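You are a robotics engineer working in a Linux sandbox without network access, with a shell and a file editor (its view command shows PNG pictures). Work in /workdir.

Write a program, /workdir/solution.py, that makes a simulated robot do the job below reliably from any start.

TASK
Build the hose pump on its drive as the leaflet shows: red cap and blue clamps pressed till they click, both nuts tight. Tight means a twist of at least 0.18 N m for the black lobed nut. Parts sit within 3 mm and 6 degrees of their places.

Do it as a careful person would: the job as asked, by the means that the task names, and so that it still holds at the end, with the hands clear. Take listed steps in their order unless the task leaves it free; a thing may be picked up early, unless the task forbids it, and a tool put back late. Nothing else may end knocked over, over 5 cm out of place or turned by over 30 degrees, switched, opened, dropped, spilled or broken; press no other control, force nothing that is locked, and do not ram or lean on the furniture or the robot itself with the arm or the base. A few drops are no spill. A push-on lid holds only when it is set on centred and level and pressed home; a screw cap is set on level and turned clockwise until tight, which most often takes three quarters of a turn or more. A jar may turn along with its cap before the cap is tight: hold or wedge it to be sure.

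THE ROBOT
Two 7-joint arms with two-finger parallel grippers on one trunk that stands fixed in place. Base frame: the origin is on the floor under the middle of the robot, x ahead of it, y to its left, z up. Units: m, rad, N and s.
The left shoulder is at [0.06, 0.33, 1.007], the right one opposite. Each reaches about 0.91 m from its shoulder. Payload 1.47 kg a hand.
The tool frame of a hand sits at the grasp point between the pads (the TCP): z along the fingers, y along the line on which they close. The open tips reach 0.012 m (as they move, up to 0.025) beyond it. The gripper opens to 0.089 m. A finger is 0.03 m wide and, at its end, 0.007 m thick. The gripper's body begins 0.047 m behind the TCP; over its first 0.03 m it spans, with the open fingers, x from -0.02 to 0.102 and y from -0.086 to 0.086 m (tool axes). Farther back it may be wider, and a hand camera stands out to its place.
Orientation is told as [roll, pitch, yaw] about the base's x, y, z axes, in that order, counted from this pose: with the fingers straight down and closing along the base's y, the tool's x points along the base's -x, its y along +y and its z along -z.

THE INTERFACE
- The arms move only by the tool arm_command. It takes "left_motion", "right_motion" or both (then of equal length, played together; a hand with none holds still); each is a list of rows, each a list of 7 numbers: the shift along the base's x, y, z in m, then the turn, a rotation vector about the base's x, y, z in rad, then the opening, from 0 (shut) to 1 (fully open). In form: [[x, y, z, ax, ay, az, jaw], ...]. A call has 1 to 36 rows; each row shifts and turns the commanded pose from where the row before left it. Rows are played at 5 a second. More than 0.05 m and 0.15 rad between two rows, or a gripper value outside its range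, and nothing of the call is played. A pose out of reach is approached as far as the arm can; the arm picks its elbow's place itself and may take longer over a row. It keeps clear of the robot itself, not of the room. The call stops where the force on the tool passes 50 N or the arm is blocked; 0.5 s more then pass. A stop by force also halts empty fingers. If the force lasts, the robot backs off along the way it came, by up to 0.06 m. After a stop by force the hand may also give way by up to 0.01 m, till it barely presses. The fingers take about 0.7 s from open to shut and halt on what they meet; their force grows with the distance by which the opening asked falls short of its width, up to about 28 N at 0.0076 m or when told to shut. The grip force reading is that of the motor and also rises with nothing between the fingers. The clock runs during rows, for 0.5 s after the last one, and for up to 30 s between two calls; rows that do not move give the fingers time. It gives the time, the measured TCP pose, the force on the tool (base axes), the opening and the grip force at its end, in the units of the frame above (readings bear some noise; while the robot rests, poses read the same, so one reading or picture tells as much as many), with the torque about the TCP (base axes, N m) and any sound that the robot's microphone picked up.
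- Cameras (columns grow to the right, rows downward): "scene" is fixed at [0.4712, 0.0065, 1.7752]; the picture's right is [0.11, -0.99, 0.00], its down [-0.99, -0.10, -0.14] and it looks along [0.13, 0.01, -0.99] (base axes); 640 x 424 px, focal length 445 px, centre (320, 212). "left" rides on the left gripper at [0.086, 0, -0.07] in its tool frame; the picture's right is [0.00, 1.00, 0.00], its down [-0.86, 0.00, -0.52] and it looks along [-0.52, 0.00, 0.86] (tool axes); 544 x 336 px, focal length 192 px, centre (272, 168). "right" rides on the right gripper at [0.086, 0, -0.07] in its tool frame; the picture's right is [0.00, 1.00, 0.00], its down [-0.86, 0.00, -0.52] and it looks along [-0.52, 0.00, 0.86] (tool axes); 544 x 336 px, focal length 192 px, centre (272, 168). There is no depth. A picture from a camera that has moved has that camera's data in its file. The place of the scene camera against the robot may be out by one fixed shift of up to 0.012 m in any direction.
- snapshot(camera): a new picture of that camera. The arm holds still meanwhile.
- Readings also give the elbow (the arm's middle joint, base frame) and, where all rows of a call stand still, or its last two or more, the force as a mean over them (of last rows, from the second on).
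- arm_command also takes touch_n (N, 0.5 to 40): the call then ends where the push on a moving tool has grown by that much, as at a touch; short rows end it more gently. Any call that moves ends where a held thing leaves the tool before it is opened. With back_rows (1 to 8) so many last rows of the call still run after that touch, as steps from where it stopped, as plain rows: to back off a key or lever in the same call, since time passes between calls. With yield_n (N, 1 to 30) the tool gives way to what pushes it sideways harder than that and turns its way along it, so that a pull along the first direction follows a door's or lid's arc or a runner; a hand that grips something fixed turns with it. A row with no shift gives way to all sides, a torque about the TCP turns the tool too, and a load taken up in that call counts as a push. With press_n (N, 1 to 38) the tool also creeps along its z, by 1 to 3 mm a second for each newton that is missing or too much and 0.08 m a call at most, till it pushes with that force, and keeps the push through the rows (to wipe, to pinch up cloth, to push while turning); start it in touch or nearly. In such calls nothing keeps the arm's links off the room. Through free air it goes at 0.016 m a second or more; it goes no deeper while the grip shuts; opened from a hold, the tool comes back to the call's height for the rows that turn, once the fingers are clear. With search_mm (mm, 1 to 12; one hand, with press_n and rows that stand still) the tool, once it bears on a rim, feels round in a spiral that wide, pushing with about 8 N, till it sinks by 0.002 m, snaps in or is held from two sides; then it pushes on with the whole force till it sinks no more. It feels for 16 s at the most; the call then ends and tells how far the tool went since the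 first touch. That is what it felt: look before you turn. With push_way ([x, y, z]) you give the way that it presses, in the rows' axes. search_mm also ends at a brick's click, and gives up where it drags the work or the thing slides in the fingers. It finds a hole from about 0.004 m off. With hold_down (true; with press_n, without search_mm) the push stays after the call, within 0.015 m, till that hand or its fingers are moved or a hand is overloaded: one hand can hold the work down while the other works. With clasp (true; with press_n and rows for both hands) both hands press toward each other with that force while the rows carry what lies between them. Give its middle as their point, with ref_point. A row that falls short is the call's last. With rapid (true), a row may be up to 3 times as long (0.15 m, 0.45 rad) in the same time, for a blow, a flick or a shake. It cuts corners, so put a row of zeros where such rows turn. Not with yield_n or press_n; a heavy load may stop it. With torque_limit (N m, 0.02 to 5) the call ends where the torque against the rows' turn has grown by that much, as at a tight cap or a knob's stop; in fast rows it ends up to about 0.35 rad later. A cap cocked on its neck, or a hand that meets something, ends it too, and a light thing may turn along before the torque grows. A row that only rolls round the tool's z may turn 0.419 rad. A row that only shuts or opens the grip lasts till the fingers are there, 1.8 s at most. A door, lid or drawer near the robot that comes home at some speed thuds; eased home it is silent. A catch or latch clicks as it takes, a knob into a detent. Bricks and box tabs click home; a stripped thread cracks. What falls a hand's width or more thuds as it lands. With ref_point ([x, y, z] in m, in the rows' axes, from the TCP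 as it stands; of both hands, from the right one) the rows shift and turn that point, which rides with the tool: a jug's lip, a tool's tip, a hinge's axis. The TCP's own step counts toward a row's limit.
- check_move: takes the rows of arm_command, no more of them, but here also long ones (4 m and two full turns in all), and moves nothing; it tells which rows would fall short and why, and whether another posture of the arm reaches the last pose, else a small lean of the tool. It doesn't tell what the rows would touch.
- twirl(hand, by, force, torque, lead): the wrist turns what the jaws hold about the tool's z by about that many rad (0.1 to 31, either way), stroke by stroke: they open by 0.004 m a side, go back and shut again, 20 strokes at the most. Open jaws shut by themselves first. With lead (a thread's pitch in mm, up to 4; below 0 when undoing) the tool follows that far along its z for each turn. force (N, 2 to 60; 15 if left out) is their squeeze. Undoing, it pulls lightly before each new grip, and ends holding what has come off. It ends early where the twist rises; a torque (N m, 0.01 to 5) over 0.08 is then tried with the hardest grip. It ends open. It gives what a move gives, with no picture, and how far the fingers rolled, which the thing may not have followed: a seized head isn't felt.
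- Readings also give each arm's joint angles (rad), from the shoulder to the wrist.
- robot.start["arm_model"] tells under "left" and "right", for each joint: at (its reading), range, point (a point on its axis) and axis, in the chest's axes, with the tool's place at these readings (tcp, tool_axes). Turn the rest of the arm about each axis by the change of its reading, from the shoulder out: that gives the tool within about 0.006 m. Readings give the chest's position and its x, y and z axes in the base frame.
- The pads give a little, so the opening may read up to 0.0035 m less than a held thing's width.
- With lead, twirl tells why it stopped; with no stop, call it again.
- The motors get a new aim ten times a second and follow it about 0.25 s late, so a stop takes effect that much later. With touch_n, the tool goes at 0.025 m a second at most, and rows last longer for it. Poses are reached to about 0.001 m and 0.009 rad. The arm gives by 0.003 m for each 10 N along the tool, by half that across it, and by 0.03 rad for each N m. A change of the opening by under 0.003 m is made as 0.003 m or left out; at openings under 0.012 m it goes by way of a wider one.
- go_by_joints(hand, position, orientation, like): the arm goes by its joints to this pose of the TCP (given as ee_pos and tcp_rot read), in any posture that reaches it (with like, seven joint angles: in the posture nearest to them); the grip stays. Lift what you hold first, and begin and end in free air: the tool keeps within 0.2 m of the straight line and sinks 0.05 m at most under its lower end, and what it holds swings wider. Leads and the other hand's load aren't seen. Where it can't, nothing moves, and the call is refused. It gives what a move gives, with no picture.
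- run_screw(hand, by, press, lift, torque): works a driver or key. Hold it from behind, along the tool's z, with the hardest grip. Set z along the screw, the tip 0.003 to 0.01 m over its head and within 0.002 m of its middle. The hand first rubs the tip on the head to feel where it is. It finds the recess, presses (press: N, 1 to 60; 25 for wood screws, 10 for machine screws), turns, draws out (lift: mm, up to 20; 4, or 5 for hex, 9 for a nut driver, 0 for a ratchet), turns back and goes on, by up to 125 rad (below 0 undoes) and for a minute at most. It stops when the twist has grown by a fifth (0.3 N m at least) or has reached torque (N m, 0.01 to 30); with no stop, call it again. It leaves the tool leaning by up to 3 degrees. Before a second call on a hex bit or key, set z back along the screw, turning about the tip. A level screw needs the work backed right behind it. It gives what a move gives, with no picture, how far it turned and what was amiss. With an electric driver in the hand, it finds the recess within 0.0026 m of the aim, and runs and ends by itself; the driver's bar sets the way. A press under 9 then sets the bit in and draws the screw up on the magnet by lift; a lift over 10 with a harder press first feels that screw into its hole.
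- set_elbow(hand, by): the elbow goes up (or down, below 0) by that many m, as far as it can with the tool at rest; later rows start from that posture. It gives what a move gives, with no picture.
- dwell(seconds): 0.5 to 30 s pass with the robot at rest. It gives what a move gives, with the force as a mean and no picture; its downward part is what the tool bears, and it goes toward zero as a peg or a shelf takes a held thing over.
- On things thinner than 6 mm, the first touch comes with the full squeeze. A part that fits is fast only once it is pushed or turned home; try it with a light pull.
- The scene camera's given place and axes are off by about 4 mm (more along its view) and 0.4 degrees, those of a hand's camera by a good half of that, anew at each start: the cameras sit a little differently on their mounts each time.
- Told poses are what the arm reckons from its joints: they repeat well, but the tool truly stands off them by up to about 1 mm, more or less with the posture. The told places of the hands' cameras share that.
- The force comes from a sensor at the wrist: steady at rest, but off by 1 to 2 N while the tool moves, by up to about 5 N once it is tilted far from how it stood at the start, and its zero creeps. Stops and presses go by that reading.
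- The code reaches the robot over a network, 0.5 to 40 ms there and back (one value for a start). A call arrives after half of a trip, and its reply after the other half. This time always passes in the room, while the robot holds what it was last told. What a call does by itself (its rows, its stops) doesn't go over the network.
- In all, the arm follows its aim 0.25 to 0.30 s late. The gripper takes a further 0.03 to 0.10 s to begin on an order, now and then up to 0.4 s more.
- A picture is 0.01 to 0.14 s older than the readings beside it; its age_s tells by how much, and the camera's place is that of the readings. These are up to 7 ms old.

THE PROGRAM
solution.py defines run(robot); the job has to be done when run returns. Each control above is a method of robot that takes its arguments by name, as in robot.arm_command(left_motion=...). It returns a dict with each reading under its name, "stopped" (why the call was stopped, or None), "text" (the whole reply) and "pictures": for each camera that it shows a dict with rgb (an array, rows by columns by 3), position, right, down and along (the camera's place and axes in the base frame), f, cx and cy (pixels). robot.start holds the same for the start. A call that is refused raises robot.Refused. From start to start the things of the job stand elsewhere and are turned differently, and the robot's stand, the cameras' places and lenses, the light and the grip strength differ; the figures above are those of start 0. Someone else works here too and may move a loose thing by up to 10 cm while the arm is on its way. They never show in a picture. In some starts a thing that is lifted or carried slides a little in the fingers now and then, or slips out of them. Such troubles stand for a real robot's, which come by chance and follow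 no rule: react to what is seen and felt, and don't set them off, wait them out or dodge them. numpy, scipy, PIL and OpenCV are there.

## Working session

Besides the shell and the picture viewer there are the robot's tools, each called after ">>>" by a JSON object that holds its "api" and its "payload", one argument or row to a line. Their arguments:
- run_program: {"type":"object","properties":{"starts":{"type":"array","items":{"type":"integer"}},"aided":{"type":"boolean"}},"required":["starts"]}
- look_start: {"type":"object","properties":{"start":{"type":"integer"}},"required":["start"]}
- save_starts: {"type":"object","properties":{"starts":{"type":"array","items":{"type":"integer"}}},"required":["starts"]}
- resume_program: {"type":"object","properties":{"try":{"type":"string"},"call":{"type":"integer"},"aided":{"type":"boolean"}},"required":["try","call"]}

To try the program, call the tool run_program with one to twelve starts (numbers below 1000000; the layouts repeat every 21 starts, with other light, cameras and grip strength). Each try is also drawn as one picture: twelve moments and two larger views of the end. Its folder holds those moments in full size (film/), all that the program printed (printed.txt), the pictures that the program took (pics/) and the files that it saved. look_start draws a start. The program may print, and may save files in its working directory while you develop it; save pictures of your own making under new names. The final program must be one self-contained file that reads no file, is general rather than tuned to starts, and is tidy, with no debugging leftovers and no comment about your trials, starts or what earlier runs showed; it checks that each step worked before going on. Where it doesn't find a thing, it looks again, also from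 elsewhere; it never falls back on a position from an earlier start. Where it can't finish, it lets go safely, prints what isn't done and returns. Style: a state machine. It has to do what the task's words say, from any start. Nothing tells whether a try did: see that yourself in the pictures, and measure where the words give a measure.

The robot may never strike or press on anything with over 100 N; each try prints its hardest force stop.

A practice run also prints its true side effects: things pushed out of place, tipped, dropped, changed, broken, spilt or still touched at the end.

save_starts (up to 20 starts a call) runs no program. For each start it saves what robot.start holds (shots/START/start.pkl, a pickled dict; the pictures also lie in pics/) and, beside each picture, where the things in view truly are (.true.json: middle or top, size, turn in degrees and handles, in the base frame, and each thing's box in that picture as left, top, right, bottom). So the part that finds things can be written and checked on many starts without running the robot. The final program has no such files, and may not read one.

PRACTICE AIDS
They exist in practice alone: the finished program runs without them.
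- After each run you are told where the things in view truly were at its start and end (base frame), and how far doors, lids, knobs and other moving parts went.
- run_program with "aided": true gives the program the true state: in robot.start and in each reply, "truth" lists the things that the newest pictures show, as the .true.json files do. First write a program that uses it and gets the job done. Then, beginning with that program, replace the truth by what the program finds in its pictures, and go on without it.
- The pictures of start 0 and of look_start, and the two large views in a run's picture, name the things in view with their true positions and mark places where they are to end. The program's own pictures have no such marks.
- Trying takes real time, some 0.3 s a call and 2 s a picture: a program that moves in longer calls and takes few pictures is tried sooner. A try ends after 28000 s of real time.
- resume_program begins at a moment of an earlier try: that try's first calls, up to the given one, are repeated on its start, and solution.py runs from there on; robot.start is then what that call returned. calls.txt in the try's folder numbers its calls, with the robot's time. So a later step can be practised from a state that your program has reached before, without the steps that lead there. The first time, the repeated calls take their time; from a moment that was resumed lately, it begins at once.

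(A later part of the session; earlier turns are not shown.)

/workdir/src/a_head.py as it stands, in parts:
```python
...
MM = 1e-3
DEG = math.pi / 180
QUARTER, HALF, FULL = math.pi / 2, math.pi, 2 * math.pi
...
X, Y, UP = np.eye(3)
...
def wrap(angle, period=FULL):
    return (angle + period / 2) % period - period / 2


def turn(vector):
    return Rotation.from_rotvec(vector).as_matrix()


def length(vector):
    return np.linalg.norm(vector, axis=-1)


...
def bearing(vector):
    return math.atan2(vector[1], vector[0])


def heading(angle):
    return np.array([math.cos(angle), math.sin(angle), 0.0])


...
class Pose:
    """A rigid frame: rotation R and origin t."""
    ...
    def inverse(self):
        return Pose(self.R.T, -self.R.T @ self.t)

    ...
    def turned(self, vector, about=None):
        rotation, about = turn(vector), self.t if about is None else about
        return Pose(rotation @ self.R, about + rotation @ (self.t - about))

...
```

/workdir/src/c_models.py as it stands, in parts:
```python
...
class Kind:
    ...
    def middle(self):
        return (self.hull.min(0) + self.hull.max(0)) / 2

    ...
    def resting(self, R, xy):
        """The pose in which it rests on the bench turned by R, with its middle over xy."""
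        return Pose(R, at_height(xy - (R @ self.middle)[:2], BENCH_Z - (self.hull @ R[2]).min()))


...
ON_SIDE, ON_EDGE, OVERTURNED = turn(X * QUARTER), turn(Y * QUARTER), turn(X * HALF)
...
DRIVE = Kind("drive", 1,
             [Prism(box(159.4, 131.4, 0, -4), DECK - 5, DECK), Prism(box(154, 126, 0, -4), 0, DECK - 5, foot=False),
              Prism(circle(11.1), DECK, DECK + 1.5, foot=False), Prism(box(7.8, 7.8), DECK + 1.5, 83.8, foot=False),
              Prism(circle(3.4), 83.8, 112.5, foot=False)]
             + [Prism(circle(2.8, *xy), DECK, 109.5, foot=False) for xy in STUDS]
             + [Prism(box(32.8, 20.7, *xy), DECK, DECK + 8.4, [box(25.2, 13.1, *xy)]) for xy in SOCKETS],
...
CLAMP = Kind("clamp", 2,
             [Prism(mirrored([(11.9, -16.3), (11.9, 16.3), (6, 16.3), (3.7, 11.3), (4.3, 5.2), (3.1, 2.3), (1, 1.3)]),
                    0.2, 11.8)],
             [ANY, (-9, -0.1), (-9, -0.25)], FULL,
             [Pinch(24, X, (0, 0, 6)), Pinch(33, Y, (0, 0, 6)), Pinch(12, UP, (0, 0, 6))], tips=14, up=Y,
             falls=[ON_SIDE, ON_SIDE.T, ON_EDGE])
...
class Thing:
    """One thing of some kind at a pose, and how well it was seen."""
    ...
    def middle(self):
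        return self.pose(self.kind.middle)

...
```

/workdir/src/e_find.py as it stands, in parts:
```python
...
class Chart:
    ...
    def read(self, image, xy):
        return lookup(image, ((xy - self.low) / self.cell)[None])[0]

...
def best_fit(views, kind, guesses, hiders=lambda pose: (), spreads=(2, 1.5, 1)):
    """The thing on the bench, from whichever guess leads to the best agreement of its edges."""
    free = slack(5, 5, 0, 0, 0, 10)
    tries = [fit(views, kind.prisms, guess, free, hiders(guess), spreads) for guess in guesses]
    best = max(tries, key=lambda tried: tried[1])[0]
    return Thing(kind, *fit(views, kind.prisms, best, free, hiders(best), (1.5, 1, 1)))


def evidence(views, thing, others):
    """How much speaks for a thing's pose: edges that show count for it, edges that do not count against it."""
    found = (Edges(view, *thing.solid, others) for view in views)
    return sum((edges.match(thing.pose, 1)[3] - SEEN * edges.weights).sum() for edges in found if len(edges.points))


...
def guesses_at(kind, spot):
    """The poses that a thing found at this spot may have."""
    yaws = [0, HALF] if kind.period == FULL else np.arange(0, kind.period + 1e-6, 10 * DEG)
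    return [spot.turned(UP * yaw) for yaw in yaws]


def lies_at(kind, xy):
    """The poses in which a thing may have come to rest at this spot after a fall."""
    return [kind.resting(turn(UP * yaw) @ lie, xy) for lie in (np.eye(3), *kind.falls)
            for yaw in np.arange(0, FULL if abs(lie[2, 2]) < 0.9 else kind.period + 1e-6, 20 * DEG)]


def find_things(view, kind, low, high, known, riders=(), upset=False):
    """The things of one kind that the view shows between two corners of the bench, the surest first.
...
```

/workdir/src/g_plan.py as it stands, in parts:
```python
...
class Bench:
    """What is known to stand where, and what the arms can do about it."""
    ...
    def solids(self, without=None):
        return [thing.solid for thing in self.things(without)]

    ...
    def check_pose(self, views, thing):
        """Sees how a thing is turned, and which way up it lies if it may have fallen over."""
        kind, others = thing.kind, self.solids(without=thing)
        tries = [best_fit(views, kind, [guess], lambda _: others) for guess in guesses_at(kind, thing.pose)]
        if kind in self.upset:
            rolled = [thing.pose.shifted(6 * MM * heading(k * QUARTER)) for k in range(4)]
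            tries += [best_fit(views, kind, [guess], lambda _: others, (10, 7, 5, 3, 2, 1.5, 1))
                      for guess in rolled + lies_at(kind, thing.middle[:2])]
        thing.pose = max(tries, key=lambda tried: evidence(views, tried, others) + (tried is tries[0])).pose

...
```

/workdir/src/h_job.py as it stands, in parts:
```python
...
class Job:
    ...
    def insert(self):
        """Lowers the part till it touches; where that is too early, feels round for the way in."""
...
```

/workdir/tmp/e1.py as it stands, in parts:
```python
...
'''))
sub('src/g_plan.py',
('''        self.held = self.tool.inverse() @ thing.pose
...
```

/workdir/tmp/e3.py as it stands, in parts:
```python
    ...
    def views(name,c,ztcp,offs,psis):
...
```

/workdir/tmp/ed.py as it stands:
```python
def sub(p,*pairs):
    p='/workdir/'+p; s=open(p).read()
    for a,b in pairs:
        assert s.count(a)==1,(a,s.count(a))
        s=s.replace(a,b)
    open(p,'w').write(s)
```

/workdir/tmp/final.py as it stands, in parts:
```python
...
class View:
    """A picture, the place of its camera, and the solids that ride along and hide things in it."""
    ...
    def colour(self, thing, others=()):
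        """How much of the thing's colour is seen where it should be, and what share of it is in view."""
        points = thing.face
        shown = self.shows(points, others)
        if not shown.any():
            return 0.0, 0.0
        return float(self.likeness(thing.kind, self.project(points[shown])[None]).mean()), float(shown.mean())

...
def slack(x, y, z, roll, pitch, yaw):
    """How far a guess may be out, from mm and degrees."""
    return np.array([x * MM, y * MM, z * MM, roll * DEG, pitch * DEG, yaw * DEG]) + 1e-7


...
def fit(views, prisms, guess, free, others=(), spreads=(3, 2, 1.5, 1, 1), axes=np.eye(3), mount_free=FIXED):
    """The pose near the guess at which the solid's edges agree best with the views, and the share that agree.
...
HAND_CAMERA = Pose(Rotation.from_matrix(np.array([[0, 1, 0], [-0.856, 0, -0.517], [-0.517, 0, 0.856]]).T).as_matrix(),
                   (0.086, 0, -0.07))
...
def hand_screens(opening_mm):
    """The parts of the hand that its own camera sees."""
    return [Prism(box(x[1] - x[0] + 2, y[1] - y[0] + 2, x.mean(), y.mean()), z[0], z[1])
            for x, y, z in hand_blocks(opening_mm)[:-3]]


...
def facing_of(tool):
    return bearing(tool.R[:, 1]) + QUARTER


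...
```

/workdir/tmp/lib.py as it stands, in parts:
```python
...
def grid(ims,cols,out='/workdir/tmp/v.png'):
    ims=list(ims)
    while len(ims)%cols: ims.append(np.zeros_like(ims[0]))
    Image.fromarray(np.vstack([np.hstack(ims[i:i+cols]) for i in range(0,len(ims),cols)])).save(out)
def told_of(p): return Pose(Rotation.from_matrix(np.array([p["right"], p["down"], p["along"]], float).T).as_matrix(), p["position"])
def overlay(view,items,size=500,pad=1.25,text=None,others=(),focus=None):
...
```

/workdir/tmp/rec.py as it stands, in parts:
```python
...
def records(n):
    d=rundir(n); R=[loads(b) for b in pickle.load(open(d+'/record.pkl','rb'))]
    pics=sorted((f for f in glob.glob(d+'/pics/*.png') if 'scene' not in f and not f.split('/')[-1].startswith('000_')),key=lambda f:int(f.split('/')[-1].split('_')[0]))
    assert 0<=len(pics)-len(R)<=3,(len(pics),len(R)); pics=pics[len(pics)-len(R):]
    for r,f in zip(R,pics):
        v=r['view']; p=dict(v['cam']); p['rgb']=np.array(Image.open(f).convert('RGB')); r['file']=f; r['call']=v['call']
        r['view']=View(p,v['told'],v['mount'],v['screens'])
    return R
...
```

```bash
cd /workdir; cat > tmp/q.py <<'E'
exec(open('/workdir/tmp/lib.py').read())
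d='runs/035_start233/pics/'
def V(n,w=40):
    p=json.load(open(d+n+'.json')); p['rgb']=np.array(Image.open(d+n+'.png').convert('RGB'))
    told=told_of(p); tool=told@HAND_CAMERA.inverse()
    return View(p,told,Pose(),[(hand_screens(w),tool)])
def show(t): return f"{t.middle} up {t.up} x {t.pose.R[:,0]} s={t.score:.2f}"
vs=[V('256_left'),V('258_left')]
for v in vs: print((v.told@HAND_CAMERA.inverse()).t, facing_of(v.told@HAND_CAMERA.inverse())/DEG)
tool=vs[1].told@HAND_CAMERA.inverse()
ims=[]
for flip in (0,HALF):
    R=turn(UP*(facing_of(tool)+QUARTER+flip))@ON_SIDE
    t=Thing(CLAMP,CLAMP.resting(R,tool.t[:2]))
    print('start',show(t))
    ims+=[overlay(v,[t.solid],size=300,pad=2) for v in vs]
    view=vs[-1]
    print('colour',view.colour(t))
    seen=Thing(t.kind,*fit([view],*t.solid,slack(6,6,0,0,0,10),[],(5,3,2,1.5,1,1)))
    print('seen',show(seen),view.colour(seen))
    t.pose=seen.pose
    tries=[best_fit(vs,CLAMP,[g]) for g in guesses_at(CLAMP,t.pose)]
    for tr in tries: print('try',show(tr),evidence(vs,tr,[]))
    t=tries[0]
    pose,s=fit(vs,*t.solid,slack(4,4,2,0,0,4),[],(2,1.5,1,1,1)); print('refine',s,pose.t-t.pose.t)
    ims+=[overlay(v,[(t.kind.prisms,pose)],size=300,pad=2) for v in vs]
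grid(ims,4)
E
python tmp/q.py
```

```text
[0.4907 0.0708 0.8281] 30.252421745113118
[0.4902 0.0719 0.8289] -59.93149224474023
start [0.4902 0.0719 0.7563] up [-0.  0.  1.] x [0.8654 0.501  0.    ] s=1.00
colour (0.9749822020530701, 1.0)
seen [0.4885 0.0771 0.7563] up [-0. -0.  1.] x [0.8742 0.4855 0.    ] s=0.40 (1.0, 1.0)
try [0.4897 0.0742 0.7563] up [-0.  0.  1.] x [ 0.8744  0.4852 -0.    ] s=0.53 26.535158895701684
try [0.4831 0.0857 0.7563] up [ 0. -0.  1.] x [-0.8197 -0.5728 -0.    ] s=0.27 -16.655067887340216
refine 0.5605515726377504 [0.0003 0.0004 0.0021]
start [0.4902 0.0719 0.7563] up [ 0. -0.  1.] x [-0.8654 -0.501   0.    ] s=1.00
colour (0.8958842754364014, 1.0)
seen [0.4908 0.0728 0.7563] up [-0.  0.  1.] x [-0.8869 -0.4619  0.    ] s=0.27 (0.9938077926635742, 1.0)
try [0.4896 0.0743 0.7563] up [ 0. -0.  1.] x [-0.8797 -0.4756  0.    ] s=0.50 24.235208352194313
try [0.4939 0.0632 0.7563] up [-0.  0.  1.] x [0.8741 0.4858 0.    ] s=0.35 -4.655394374042988
refine 0.5599664420230333 [0.0004 0.0003 0.0026]
```

View /workdir/tmp/v.png

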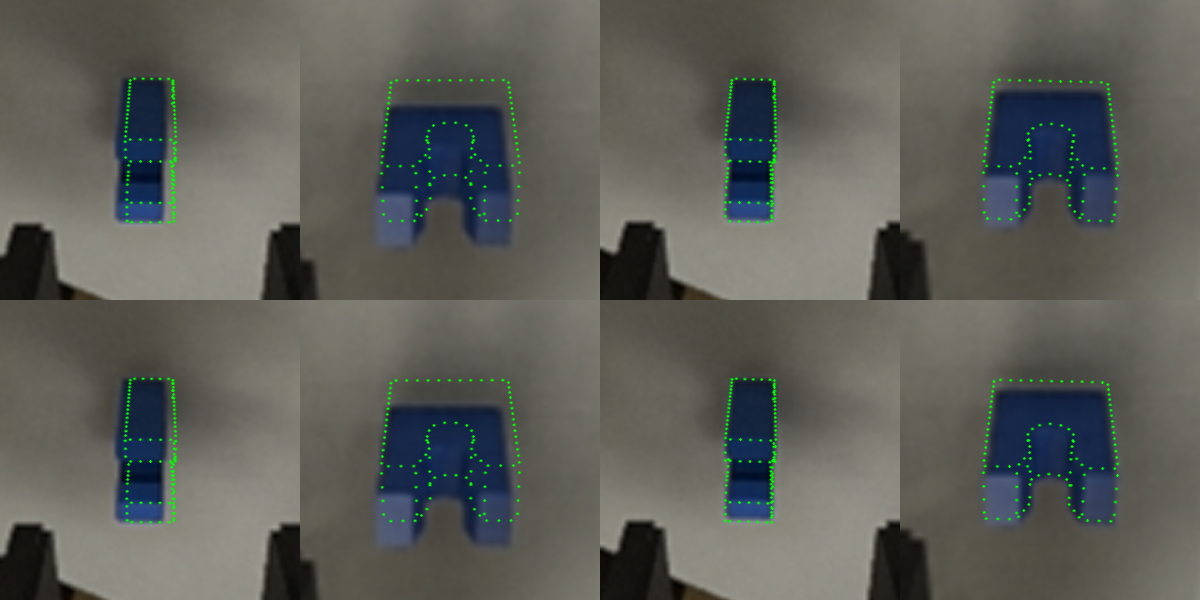

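```bash
cd /workdir; cat > tmp/q.py <<'E'
exec(open('/workdir/tmp/lib.py').read())
d='runs/035_start233/pics/'
def V(n,w=40):
    p=json.load(open(d+n+'.json')); p['rgb']=np.array(Image.open(d+n+'.png').convert('RGB'))
    told=told_of(p); tool=told@HAND_CAMERA.inverse()
    return View(p,told,Pose(),[(hand_screens(w),tool)])
def show(t): return f"{t.middle} up {t.up} x {t.pose.R[:,0]} s={t.score:.2f}"
b=Bench(None,None)
vs=[V('256_left'),V('258_left')]
f=find_things(vs[-1],CLAMP,np.array([.35,-.07]),np.array([.63,.21]),[]); print('refound',[show(t) for t in f])
f2=find_things(vs[-1],CLAMP,np.array([.35,-.07]),np.array([.63,.21]),[],upset=True); print('refound upset',[show(t) for t in f2])
b.upset.add(CLAMP)
for names in (('266_right','268_right'),('385_left','388_left'),('256_left','258_left')):
    vs=[V(n) for n in names]
    for t in f+f2:
        t=Thing(CLAMP,t.pose); t0=time.time(); b.check_pose(vs,t); print(names,show(t),evidence(vs,t,[]),time.time()-t0)
# capture range of the present check, by offset
tool=vs[1].told@HAND_CAMERA.inverse()
for upset in (False,True):
    b.upset={CLAMP} if upset else set()
    for off in (-8,-6,-4,4,6,8):
        R=turn(UP*(facing_of(tool)+QUARTER))@ON_SIDE
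        t=Thing(CLAMP,CLAMP.resting(R,np.array([.4897,.0743])+off*MM*heading(facing_of(tool))[:2]))
        b.loose=[t]; b.check_pose(vs,t); print(upset,off,show(t),fit(vs,*t.solid,slack(4,4,2,0,0,4),[],(2,1.5,1,1,1))[1])
E
python tmp/q.py; cat runs/035_start226/printed.txt
```

```text
refound ['[0.486  0.0815 0.746 ] up [-0.4892  0.8722  0.    ] x [ 0.8722  0.4892 -0.    ] s=0.43']
refound upset ['[0.4881 0.0779 0.7563] up [ 0.  0. -1.] x [-0.8763 -0.4817 -0.    ] s=0.52']
('266_right', '268_right') [0.4875 0.0777 0.7563] up [0. 0. 1.] x [ 0.8617  0.5074 -0.    ] s=1.00 -0.2855906371387995 1.7254841327667236
('266_right', '268_right') [0.4876 0.0778 0.7563] up [0. 0. 1.] x [ 0.8611  0.5085 -0.    ] s=1.00 -0.24983899155378175 1.6445050239562988
('385_left', '388_left') [0.4896 0.0768 0.7563] up [-0. -0.  1.] x [-0.8829 -0.4696 -0.    ] s=1.00 0.17821223131070063 1.6372766494750977
('385_left', '388_left') [0.4896 0.0767 0.7563] up [-0. -0.  1.] x [-0.88   -0.4749 -0.    ] s=1.00 -0.6711130053668057 1.6737589836120605
('256_left', '258_left') [0.4897 0.0743 0.7563] up [0. 0. 1.] x [-0.8775 -0.4796  0.    ] s=1.00 25.29588625266531 1.6797311305999756
('256_left', '258_left') [0.4897 0.0743 0.7563] up [-0.  0.  1.] x [-0.8769 -0.4807  0.    ] s=1.00 25.650579306806506 1.6467280387878418
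False -8 [0.4842 0.0847 0.7563] up [ 0. -0.  1.] x [0.8857 0.4644 0.    ] s=1.00 0.4471712894883191
False -6 [0.4881 0.0776 0.7563] up [ 0. -0.  1.] x [0.8669 0.4984 0.    ] s=1.00 0.4430093459170687
False -4 [0.4881 0.0776 0.7563] up [ 0. -0.  1.] x [0.8666 0.4989 0.    ] s=1.00 0.44355966720123474
False 4 [0.4896 0.0741 0.7563] up [0. 0. 1.] x [ 0.8696  0.4938 -0.    ] s=1.00 0.5596857634954904
False 6 [0.4881 0.0776 0.7563] up [ 0. -0.  1.] x [-0.8679 -0.4968 -0.    ] s=1.00 0.43160579920069436
False 8 [0.4881 0.0776 0.7563] up [ 0. -0.  1.] x [-0.8679 -0.4967 -0.    ] s=1.00 0.4316535480862498
True -8 [0.4897 0.0743 0.7563] up [0. 0. 1.] x [-0.8775 -0.4796  0.    ] s=1.00 0.5584549157889177
True -6 [0.4897 0.0743 0.7563] up [-0.  0.  1.] x [ 0.8785  0.4777 -0.    ] s=1.00 0.5647489781055139
True -4 [0.4897 0.0743 0.7563] up [-0.  0.  1.] x [ 0.8775  0.4795 -0.    ] s=1.00 0.5643101585666692
True 4 [0.4896 0.0741 0.7563] up [0. 0. 1.] x [ 0.8696  0.4938 -0.    ] s=1.00 0.5596857634954904
True 6 [0.4897 0.0743 0.7563] up [-0.  0.  1.] x [ 0.8768  0.4808 -0.    ] s=1.00 0.561775404237477
True 8 [0.4897 0.0743 0.7563] up [-0.  0.  1.] x [ 0.8767  0.481  -0.    ] s=1.00 0.5631899524083629
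Setback: the fingers missed the rotor.
Setback: the part slipped out of the fingers.
Setback: no way is found to fetch the nut.
```

View /workdir/runs/035_start226/film.png

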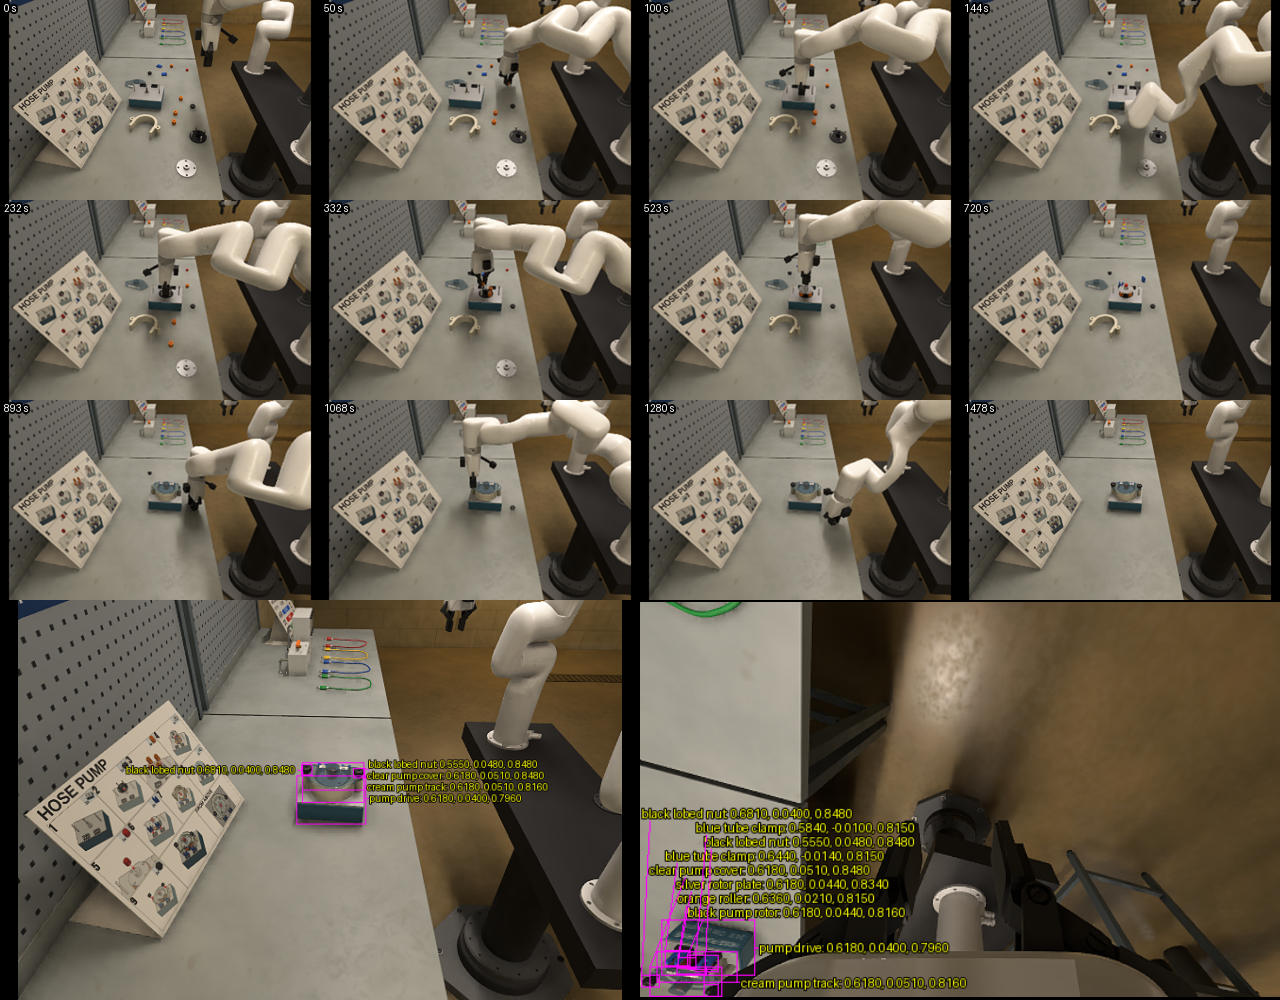

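```bash
cd /workdir; cat tmp/rec.py; cat tmp/ed.py; cat tmp/dev_tail.py; ls tmp; ls runs/034_start213
```

```text
exec(open('/workdir/tmp/lib.py').read())
import io
G=globals()
KINDS = {k.name: k for k in (DRIVE, LEAFLET, BENCH) + PARTS}
class Un(pickle.Unpickler):
    def persistent_load(s, p):
        if p[0] == 'prism': return Prism(p[1][0], p[2], p[3], [h[::-1] for h in p[1][1:]])
        return {'kind': lambda: KINDS[p[1]], 'step': lambda: STEPS[p[1]], 'robot': lambda: None, 'class': lambda: G[p[1]]}[p[0]]()
def loads(b): return Un(io.BytesIO(b)).load()
def rundir(n): return glob.glob(f'/workdir/runs/{n:03d}_*' if isinstance(n,int) else '/workdir/runs/%03d_start%d'%n)[0]
def records(n):
    d=rundir(n); R=[loads(b) for b in pickle.load(open(d+'/record.pkl','rb'))]
    pics=sorted((f for f in glob.glob(d+'/pics/*.png') if 'scene' not in f and not f.split('/')[-1].startswith('000_')),key=lambda f:int(f.split('/')[-1].split('_')[0]))
    assert 0<=len(pics)-len(R)<=3,(len(pics),len(R)); pics=pics[len(pics)-len(R):]
    for r,f in zip(R,pics):
        v=r['view']; p=dict(v['cam']); p['rgb']=np.array(Image.open(f).convert('RGB')); r['file']=f; r['call']=v['call']
        r['view']=View(p,v['told'],v['mount'],v['screens'])
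    return R
def checks(n): return pickle.load(open(rundir(n)+'/check.pkl','rb'))
def show(p): return f"({p.t[0]*1000:.1f} {p.t[1]*1000:.1f} {p.t[2]*1000:.1f} y{p.yaw/DEG:.1f})"
def delta(a, b): return f"[{np.round((b.t-a.t)*1000,2)} {np.round(a.turn_to(b)/DEG,2)}]"
def sub(p,*pairs):
    p='/workdir/'+p; s=open(p).read()
    for a,b in pairs:
        assert s.count(a)==1,(a,s.count(a))
        s=s.replace(a,b)
    open(p,'w').write(s)

# ================================================================ development tail
import re, pickle, io, base64, sys, time, traceback, zlib
np.set_printoptions(precision=2, suppress=True, linewidth=200)
G = globals()
KINDS = {k.name: k for k in (DRIVE, LEAFLET, BENCH) + PARTS}
class Rob:
    def __init__(s, robot, n=0):
        s.r, s.n, s.start, s.Refused, s.t, s.truth, s.job = robot, n, robot.start, robot.Refused, 0, robot.start.get('truth'), None
    def __getattr__(s, name):
        f = getattr(s.r, name)
        def call(**kw):
            s.n += 1
            r = f(**kw)
            s.t = r.get('time', s.t)
            if r.get('truth'): s.truth = r['truth']
            opts = {k: v for k, v in kw.items() if not k.endswith('_motion')}
            hand = 'right' if 'right_motion' in kw or kw.get('hand') == 'right' else 'left'
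            if name == 'snapshot':
                for c, p in r['pictures'].items(): p['call'] = s.n
            extra = [l for l in r['text'].split('\n') if l and not any(l.startswith(k) for k in ('left_', 'right_', 'time', 'chest', 'left joints', 'right joints'))]
            if name != 'snapshot' and (VERBOSE or opts or r['stopped']):
                rows = kw.get(hand + '_motion')
                print(f"   [{s.n}] {s.t:.0f}s {hand[0]} {name if rows is None else len(rows)} {opts if name!='go_by_joints' else ''} p={np.array(r[hand+'_ee_pos'])*1000} F={np.array(r[hand+'_contact_force'])} Tz={r[hand+'_ft_torque'][2]:.2f} w={r[hand+'_width']*1000:.1f}", re.sub(r'stopped in row (\d+) \(\w+ hand\): the force on the tool changed.*', r'TOUCH \1', ' | '.join(extra))[:420])
            return r
        return call
class Pk(pickle.Pickler):
    def persistent_id(s, o):
        if isinstance(o, Kind): return ('kind', o.name)
        if isinstance(o, Step): return ('step', STEPS.index(o))
        if isinstance(o, Rob): return ('robot',)
        if isinstance(o, Prism): return ('prism', [l / MM for l in o.loops], o.z0 / MM, o.z1 / MM)
        if isinstance(o, type) and G.get(o.__name__) is o and o.__module__ == Pose.__module__: return ('class', o.__name__)
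    def reducer_override(s, o):
        if isinstance(o, View):
            return (dict, ([('is_view', 1), ('call', o.picture.get('call')), ('cam', {k: v for k, v in o.picture.items() if k != 'rgb'}), ('told', o.told), ('mount', o.mount), ('screens', o.screens)],))
        return NotImplemented
class Un(pickle.Unpickler):
    def persistent_load(s, p):
        if p[0] == 'prism': return Prism(p[1][0], p[2], p[3], [h[::-1] for h in p[1][1:]])
        return {'kind': lambda: KINDS[p[1]], 'step': lambda: STEPS[p[1]], 'robot': lambda: s.robot, 'class': lambda: G[p[1]]}[p[0]]()
def dumps(o):
    b = io.BytesIO(); Pk(b).dump(o); return b.getvalue()
def loads(b, robot=None):
    u = Un(io.BytesIO(b)); u.robot = robot; return u.load()
def show(p): return f"({p.t[0]*1000:.1f} {p.t[1]*1000:.1f} {p.t[2]*1000:.1f} y{p.yaw/DEG:.1f})"
def delta(a, b): return f"[{(b.t-a.t)*1000} {a.turn_to(b)/DEG}]"
RECORD = []
_look = Arm.look
def look(self):
    v = _look(self); job = self.robot.job
    RECORD.append(dumps(dict(view=v, arm=self.name, tool=self.pose, width=self.width, load=self.load and (self.load.kind, self.load.held), state=job.dev_state, step=job.step, things=job.bench.things(), thing=job.plan and job.plan.thing)))
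    return v
Arm.look = look
STATES = [n for n in STATE_NAMES]
def wrap_state(name):
    f = getattr(Job, name)
    def g(self, *a):
        rob = self.robot; rob.job = self; self.dev_state = name
        CHECK.append((rob.n, name, dumps(self)))
        p = self.plan
        info = f"{p.thing.kind.name} {show(p.thing.pose)} {p.grip.arm.name} tilt {p.grip.tilt/DEG:.0f} twist {p.grip.arm.twist(p.grip.tool)/DEG:.0f} -> {'seat' if p.seat is not None else show(p.goal)}" if p and name == 'approach' else ''
        if name not in ('choose',): print(f"#{len(CHECK)-1} call {rob.n} t={rob.t:.0f} {name} {info}", flush=True)
        if STOP(self, name): raise SystemExit
        return f(self, *a)
    g.__name__ = name
    setattr(Job, name, g)
CHECK = []
for _n in STATES: wrap_state(_n)
EXTRA
def run(robot):
    rob = Rob(robot, RESUME_CALL); t0 = time.time(); out = sys.stdout; sys.stdout = open('log.txt', 'w')
    try:
        if RESUME:
            job = loads(zlib.decompress(base64.b64decode(RESUME)), rob); job.left.note(robot.start) if 'left_ee_pos' in robot.start else None
            rob.job = job
            job.run(getattr(job, RESUME_STATE))
        else:
            job = Job(rob); job.run(job.survey)
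    except SystemExit:
        pass
    except Exception:
        traceback.print_exc(file=sys.stdout)
    sys.stdout.close(); sys.stdout = out; text = open('log.txt').read().split('\n')
    print(' / '.join(l[:70] for l in text if l.startswith(('Setback', 'Not done')) or 'Error' in l)[:500])
    print('calls', rob.n, 'sim', rob.t, 'real', round(time.time() - t0))
    pickle.dump(CHECK, open('check.pkl', 'wb')); pickle.dump(RECORD, open('record.pkl', 'wb'))
ba.py
ba1.pkl
ba2.pkl
ba2.py
base.py
build.py
colours.py
crops.py
dev_tail.py
dims.py
e1.py
e10.py
e2.py
e3.py
e4.py
e5.py
ed.py
final.py
final_023.py
final_035.py
h100.pkl
h106.pkl
kin.py
lib.py
log.sh
mc.py
mount8False.pkl
mount8True.pkl
o1.txt
o2.txt
ortho.py
p_cap.png
p_clamp.png
p_cover.png
p_nut.png
p_plate.png
p_roller.png
p_rotor.png
p_track.png
peek.py
pl.py
q.py
rec.py
sheet.py
sheet0.png
sheet1.png
sheet2.png
sheet3.png
show.py
t1.py
t10.py
t11.py
t12.py
t13.py
t14.py
t15.py
t16.py
t17.py
t18.py
t19.py
t2.py
t20.py
t21.py
t22.py
t23.py
t3.py
t30.py
t31.py
t32.py
t33.py
t34.py
t35.py
t36.py
t4.py
t5.py
t7.py
t8.py
t9.py
tidy.py
tints.pkl
v.png
v1.png
v2.png
v3.png
v4.png
x1.py
x12.py
x2.py
x3.py
calls.txt
check.pkl
film
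film.png
log.txt
pics
printed.txt
record.pkl
solution.py
```

```bash
cd /workdir; cp -r src old/src8; python - <<'E'
import sys; sys.path.insert(0,'tmp')
from ed import sub
sub('src/g_plan.py',('''        """Sees how a thing is turned, and which way up it lies if it may have fallen over."""
        kind, others = thing.kind, self.solids(without=thing)
        tries = [best_fit(views, kind, [guess], lambda _: others) for guess in guesses_at(kind, thing.pose)]
        if kind in self.upset:
            rolled = [thing.pose.shifted(6 * MM * heading(k * QUARTER)) for k in range(4)]
            tries += [best_fit(views, kind, [guess], lambda _: others, (10, 7, 5, 3, 2, 1.5, 1))
                      for guess in rolled + lies_at(kind, thing.middle[:2])]
''','''        """Sees how a thing is turned and shifted, and which way up it lies if it may have fallen over."""
        kind, others = thing.kind, self.solids(without=thing)
        tries = [best_fit(views, kind, [guess], lambda _: others) for guess in guesses_at(kind, thing.pose)]
        shifted = [thing.pose.shifted(6 * MM * heading(k * QUARTER)) for k in range(4)]
        tries += [best_fit(views, kind, [guess], lambda _: others, (10, 7, 5, 3, 2, 1.5, 1))
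                  for guess in shifted + (lies_at(kind, thing.middle[:2]) if kind in self.upset else [])]
'''))
E
cat > tmp/t40.py <<'E'
exec(open('/workdir/tmp/rec.py').read())
NEW=Bench.check_pose
def OLD(self, views, thing):
    kind, others = thing.kind, self.solids(without=thing)
    tries = [best_fit(views, kind, [guess], lambda _: others) for guess in guesses_at(kind, thing.pose)]
    thing.pose = max(tries, key=lambda tried: evidence(views, tried, others) + (tried is tries[0])).pose
rng=np.random.default_rng(int(sys.argv[1]))
def err(kind,a,b):
    d=length(a(kind.middle)-b(kind.middle))/MM
    per=kind.period if kind is not CLAMP or abs((a.R@Y)[2])<0.5 else HALF
    ya=bearing(a.R[:,0])-bearing(b.R[:,0])
    return d,(abs(wrap(ya,per))/DEG if per else 0)
for st in map(int,sys.argv[2:]):
    R=records((34,st)); i=0
    while i<len(R):
        if R[i]['state']!='approach' or R[i]['thing'].kind is DRIVE: i+=1; continue
        j=i
        while R[j]['state']=='approach' and j-i<3 and R[j]['arm']==R[i]['arm']: j+=1
        grp=R[i:j]; nxt=R[j]; i=j
        if nxt['state']!='grasp' or len(grp)!=2: continue
        ref=nxt['thing']; th=grp[-1]['thing']; views=[r['view'] for r in grp]
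        if ref.kind is not th.kind: continue
        b=Bench(None,None); b.things=lambda without=None,T=grp[-1]['things'],th=th:[t for t in T if t is not th]
        others=b.solids(); out=[]
        for off in (0,rng.uniform(3,8)):
            guess=th.pose if off==0 else ref.pose.shifted(off*MM*heading(rng.uniform(0,FULL))).turned(UP*rng.uniform(-6,6)*DEG,ref.middle)
            seen=fit(views[-1:],th.kind.prisms,guess,slack(6,6,0,0,0,10),others,(5,3,2,1.5,1,1))[0]
            for f in (OLD,NEW):
                t=Thing(th.kind,seen); t0=time.time(); f(b,views,t); dt=time.time()-t0
                p,s=fit(views,*t.solid,slack(4,4,2,0,0,4),others,(2,1.5,1,1,1)); p=p.shifted(UP*(t.pose.t[2]-p.t[2]))
                out.append((*err(th.kind,p,ref.pose),s))
        print(st,th.kind.name,'up' if th.upright else 'lie',' | '.join(f'{d:.1f} {y:.1f} {s:.2f}' for d,y,s in out),f'{dt:.1f}s', '  <<OLD' if out[2][0]>1 else '', '  <<<<NEW' if max(out[1][0],out[3][0])>1 or max(out[1][1],out[3][1])>4 else '',flush=True)
E
(timeout 560 python tmp/t40.py 1 202 203 213 214 215 216 > tmp/o1.txt 2>&1 &) ; timeout 560 python tmp/t40.py 2 217 218 219 220 221 222 > tmp/o2.txt 2>&1; sleep 5; cat tmp/o1.txt tmp/o2.txt | wc -l; grep -c '<<OLD' tmp/o1.txt tmp/o2.txt; grep -h -e '<<' -e Error tmp/o1.txt tmp/o2.txt
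```

```text
242
tmp/o1.txt:23
tmp/o2.txt:34
202 clamp lie 0.0 0.0 0.71 | 0.0 0.0 0.71 | 6.4 4.1 0.32 | 0.0 0.0 0.71 0.1s   <<OLD 
202 roller up 0.0 0.0 0.70 | 0.0 0.0 0.70 | 6.8 0.0 0.21 | 0.0 0.0 0.69 0.1s   <<OLD 
202 clamp lie 0.0 0.0 0.70 | 0.0 0.0 0.70 | 4.6 22.9 0.22 | 0.0 0.0 0.70 0.2s   <<OLD 
202 clamp up 0.0 0.0 0.71 | 0.0 0.0 0.71 | 6.3 0.7 0.42 | 0.0 0.0 0.71 0.2s   <<OLD 
202 nut up 0.0 0.3 0.79 | 0.0 0.3 0.79 | 5.0 3.2 0.34 | 0.0 0.3 0.79 0.3s   <<OLD 
203 roller up 0.0 0.0 0.81 | 0.0 0.0 0.81 | 5.9 0.0 0.28 | 0.0 0.0 0.81 0.1s   <<OLD 
203 roller up 0.0 0.0 0.80 | 0.0 0.0 0.80 | 6.7 0.0 0.27 | 0.0 0.0 0.81 0.1s   <<OLD 
203 clamp lie 0.0 0.0 0.71 | 0.0 0.0 0.71 | 5.4 23.8 0.22 | 0.0 0.0 0.71 0.2s   <<OLD 
203 clamp lie 0.0 0.0 0.74 | 0.0 0.0 0.74 | 3.1 16.2 0.19 | 0.0 0.0 0.74 0.2s   <<OLD 
203 track up 0.0 0.0 0.81 | 0.0 0.0 0.81 | 11.6 8.7 0.17 | 0.0 0.0 0.81 0.4s   <<OLD 
213 roller up 0.0 0.0 0.79 | 0.0 0.0 0.79 | 6.7 0.0 0.23 | 0.0 0.0 0.78 0.1s   <<OLD 
213 clamp up 0.0 0.0 0.69 | 0.0 0.0 0.69 | 8.2 0.7 0.38 | 0.0 0.0 0.69 0.2s   <<OLD 
214 roller up 0.0 0.0 0.79 | 0.0 0.0 0.79 | 6.6 0.0 0.21 | 0.0 0.0 0.79 0.1s   <<OLD 
214 roller up 0.0 0.0 0.76 | 0.0 0.0 0.76 | 6.7 0.0 0.19 | 0.0 0.0 0.76 0.1s   <<OLD 
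214 roller up 0.0 0.0 0.80 | 0.0 0.0 0.80 | 6.7 0.0 0.23 | 0.0 0.0 0.80 0.1s   <<OLD 
214 roller up 0.0 0.0 0.77 | 0.0 0.0 0.77 | 6.4 0.0 0.24 | 0.1 0.0 0.77 0.1s   <<OLD 
214 nut up 0.0 0.1 0.76 | 0.0 0.1 0.76 | 10.2 4.0 0.30 | 0.0 0.1 0.76 0.2s   <<OLD 
215 roller up 0.0 0.0 0.69 | 0.0 0.0 0.69 | 6.4 0.0 0.18 | 0.0 0.0 0.69 0.1s   <<OLD 
215 roller up 0.0 0.0 0.65 | 0.0 0.0 0.65 | 6.6 0.0 0.18 | 0.0 0.0 0.65 0.1s   <<OLD 
216 roller up 0.0 0.0 0.82 | 0.0 0.0 0.82 | 6.7 0.0 0.25 | 0.0 0.0 0.82 0.1s   <<OLD 
216 cap up 0.0 0.0 0.71 | 0.0 0.0 0.71 | 5.2 0.0 0.29 | 0.1 0.0 0.71 0.1s   <<OLD 
216 clamp lie 1.4 0.9 0.68 | 1.4 0.9 0.68 | 1.4 0.9 0.68 | 1.4 0.9 0.68 0.1s   <<OLD   <<<<NEW
216 clamp up 0.0 0.0 0.73 | 0.0 0.0 0.73 | 6.1 0.1 0.34 | 0.0 0.0 0.73 0.2s   <<OLD 
217 roller up 0.0 0.0 0.74 | 0.0 0.0 0.74 | 6.5 0.0 0.22 | 0.0 0.0 0.74 0.1s   <<OLD 
217 roller up 0.0 0.0 0.75 | 0.0 0.0 0.75 | 6.5 0.0 0.21 | 0.0 0.0 0.75 0.1s   <<OLD 
217 roller up 0.0 0.0 0.78 | 0.0 0.0 0.78 | 6.6 0.0 0.26 | 0.0 0.0 0.78 0.1s   <<OLD 
217 cap up 0.0 0.0 0.64 | 0.0 0.0 0.64 | 4.9 0.0 0.21 | 0.0 0.0 0.64 0.1s   <<OLD 
217 clamp up 0.0 0.0 0.63 | 0.0 0.0 0.63 | 7.8 0.6 0.38 | 0.0 0.0 0.63 0.2s   <<OLD 
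217 clamp up 0.0 0.0 0.61 | 0.0 0.0 0.61 | 6.8 0.5 0.35 | 0.0 0.0 0.61 0.2s   <<OLD 
217 nut up 0.0 0.2 0.69 | 0.0 0.2 0.69 | 5.0 2.0 0.29 | 0.0 0.3 0.69 0.3s   <<OLD 
218 roller up 0.0 0.0 0.79 | 0.0 0.0 0.79 | 6.3 0.0 0.24 | 0.0 0.0 0.78 0.1s   <<OLD 
218 roller up 0.0 0.0 0.81 | 0.0 0.0 0.81 | 6.2 0.0 0.28 | 0.0 0.0 0.80 0.1s   <<OLD 
218 clamp lie 0.2 0.1 0.65 | 0.2 0.1 0.65 | 5.2 20.3 0.21 | 0.1 0.3 0.66 0.2s   <<OLD 
218 clamp lie 0.6 0.2 0.76 | 0.6 0.2 0.76 | 7.0 0.0 0.34 | 0.6 0.2 0.76 0.2s   <<OLD 
218 clamp up 0.0 0.0 0.74 | 0.0 0.0 0.74 | 7.3 0.0 0.43 | 0.0 0.0 0.74 0.2s   <<OLD 
218 cover up 0.0 0.0 0.70 | 0.0 0.0 0.70 | 1.2 1.8 0.52 | 0.0 0.0 0.70 0.4s   <<OLD 
219 roller up 0.0 0.0 0.82 | 0.0 0.0 0.82 | 6.5 0.0 0.26 | 0.0 0.0 0.83 0.1s   <<OLD 
219 roller up 0.0 0.0 0.82 | 0.0 0.0 0.82 | 6.5 0.0 0.21 | 0.0 0.0 0.81 0.1s   <<OLD 
219 clamp lie 0.0 0.0 0.74 | 0.0 0.0 0.74 | 5.9 24.4 0.21 | 0.0 0.0 0.74 0.2s   <<OLD 
219 track up 0.0 0.0 0.81 | 0.0 0.0 0.81 | 1.8 0.6 0.27 | 0.0 0.0 0.81 0.5s   <<OLD 
219 nut up 0.0 0.1 0.81 | 0.0 0.1 0.81 | 9.7 0.0 0.32 | 0.0 0.1 0.81 0.3s   <<OLD 
219 nut up 0.0 0.3 0.78 | 0.0 0.3 0.78 | 5.3 9.5 0.26 | 0.0 0.3 0.78 0.3s   <<OLD 
219 nut up 0.0 0.4 0.80 | 0.0 0.4 0.80 | 5.5 1.0 0.32 | 0.0 0.5 0.80 0.2s   <<OLD 
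220 roller up 0.0 0.0 0.83 | 0.0 0.0 0.83 | 5.8 0.0 0.30 | 0.0 0.0 0.83 0.1s   <<OLD 
220 roller up 0.0 0.0 0.86 | 0.0 0.0 0.86 | 5.3 0.0 0.30 | 0.0 0.0 0.85 0.1s   <<OLD 
220 roller up 0.0 0.0 0.84 | 0.0 0.0 0.84 | 6.7 0.0 0.22 | 0.0 0.0 0.84 0.1s   <<OLD 
220 plate up 0.0 13.7 0.84 | 0.0 13.7 0.84 | 0.2 13.7 0.84 | 0.2 13.7 0.84 0.6s    <<<<NEW
220 plate up 0.1 13.4 0.84 | 0.1 13.4 0.84 | 0.1 13.4 0.84 | 0.1 13.4 0.84 0.6s    <<<<NEW
220 plate up 0.0 8.4 0.84 | 0.0 8.4 0.84 | 0.0 8.4 0.84 | 0.0 8.4 0.84 0.6s    <<<<NEW
220 plate up 0.0 13.8 0.84 | 0.0 13.8 0.84 | 0.0 13.8 0.84 | 0.0 13.8 0.84 0.6s    <<<<NEW
220 plate up 0.1 13.4 0.83 | 0.1 13.4 0.83 | 0.3 0.4 0.67 | 0.1 13.4 0.83 0.6s    <<<<NEW
220 plate up 0.0 13.7 0.85 | 0.0 13.7 0.85 | 0.0 13.7 0.85 | 0.0 13.7 0.85 0.5s    <<<<NEW
220 plate up 0.1 23.1 0.84 | 0.1 23.1 0.84 | 0.1 24.1 0.66 | 0.0 9.3 0.67 0.5s    <<<<NEW
220 plate up 0.1 21.1 0.84 | 0.1 21.1 0.84 | 0.1 21.1 0.84 | 0.1 21.1 0.84 0.6s    <<<<NEW
220 plate up 0.1 29.1 0.85 | 0.1 29.1 0.85 | 0.1 29.1 0.84 | 0.1 29.1 0.85 0.6s    <<<<NEW
220 clamp lie 0.0 0.0 0.77 | 0.0 0.0 0.77 | 5.3 0.4 0.48 | 0.0 0.0 0.77 0.2s   <<OLD 
220 clamp lie 0.0 0.0 0.77 | 0.0 0.0 0.77 | 4.3 23.5 0.24 | 0.0 0.0 0.77 0.2s   <<OLD 
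220 clamp up 0.0 0.0 0.77 | 0.0 0.0 0.77 | 5.1 30.7 0.30 | 0.0 0.0 0.77 0.2s   <<OLD 
221 roller up 0.0 0.0 0.72 | 0.0 0.0 0.72 | 6.4 0.0 0.20 | 0.0 0.0 0.73 0.1s   <<OLD 
221 roller up 0.0 0.0 0.71 | 0.0 0.0 0.71 | 6.4 0.0 0.19 | 0.0 0.0 0.71 0.1s   <<OLD 
221 clamp lie 0.0 0.0 0.64 | 0.0 0.0 0.64 | 7.0 2.7 0.25 | 0.0 0.0 0.64 0.1s   <<OLD 
221 nut up 0.0 0.0 0.73 | 0.0 0.0 0.73 | 5.8 3.4 0.20 | 0.0 0.0 0.74 0.2s   <<OLD 
221 nut up 0.0 0.0 0.69 | 0.0 0.0 0.69 | 5.2 1.8 0.22 | 0.0 0.0 0.69 0.2s   <<OLD 
222 roller up 0.0 0.0 0.83 | 0.0 0.0 0.83 | 6.6 0.0 0.26 | 0.0 0.0 0.83 0.1s   <<OLD 
222 clamp up 0.0 0.0 0.71 | 0.0 0.0 0.71 | 4.9 0.9 0.23 | 0.0 0.0 0.71 0.2s   <<OLD 
222 nut up 0.1 0.6 0.80 | 0.1 0.6 0.80 | 4.2 1.7 0.34 | 0.1 0.6 0.80 0.2s   <<OLD 
```

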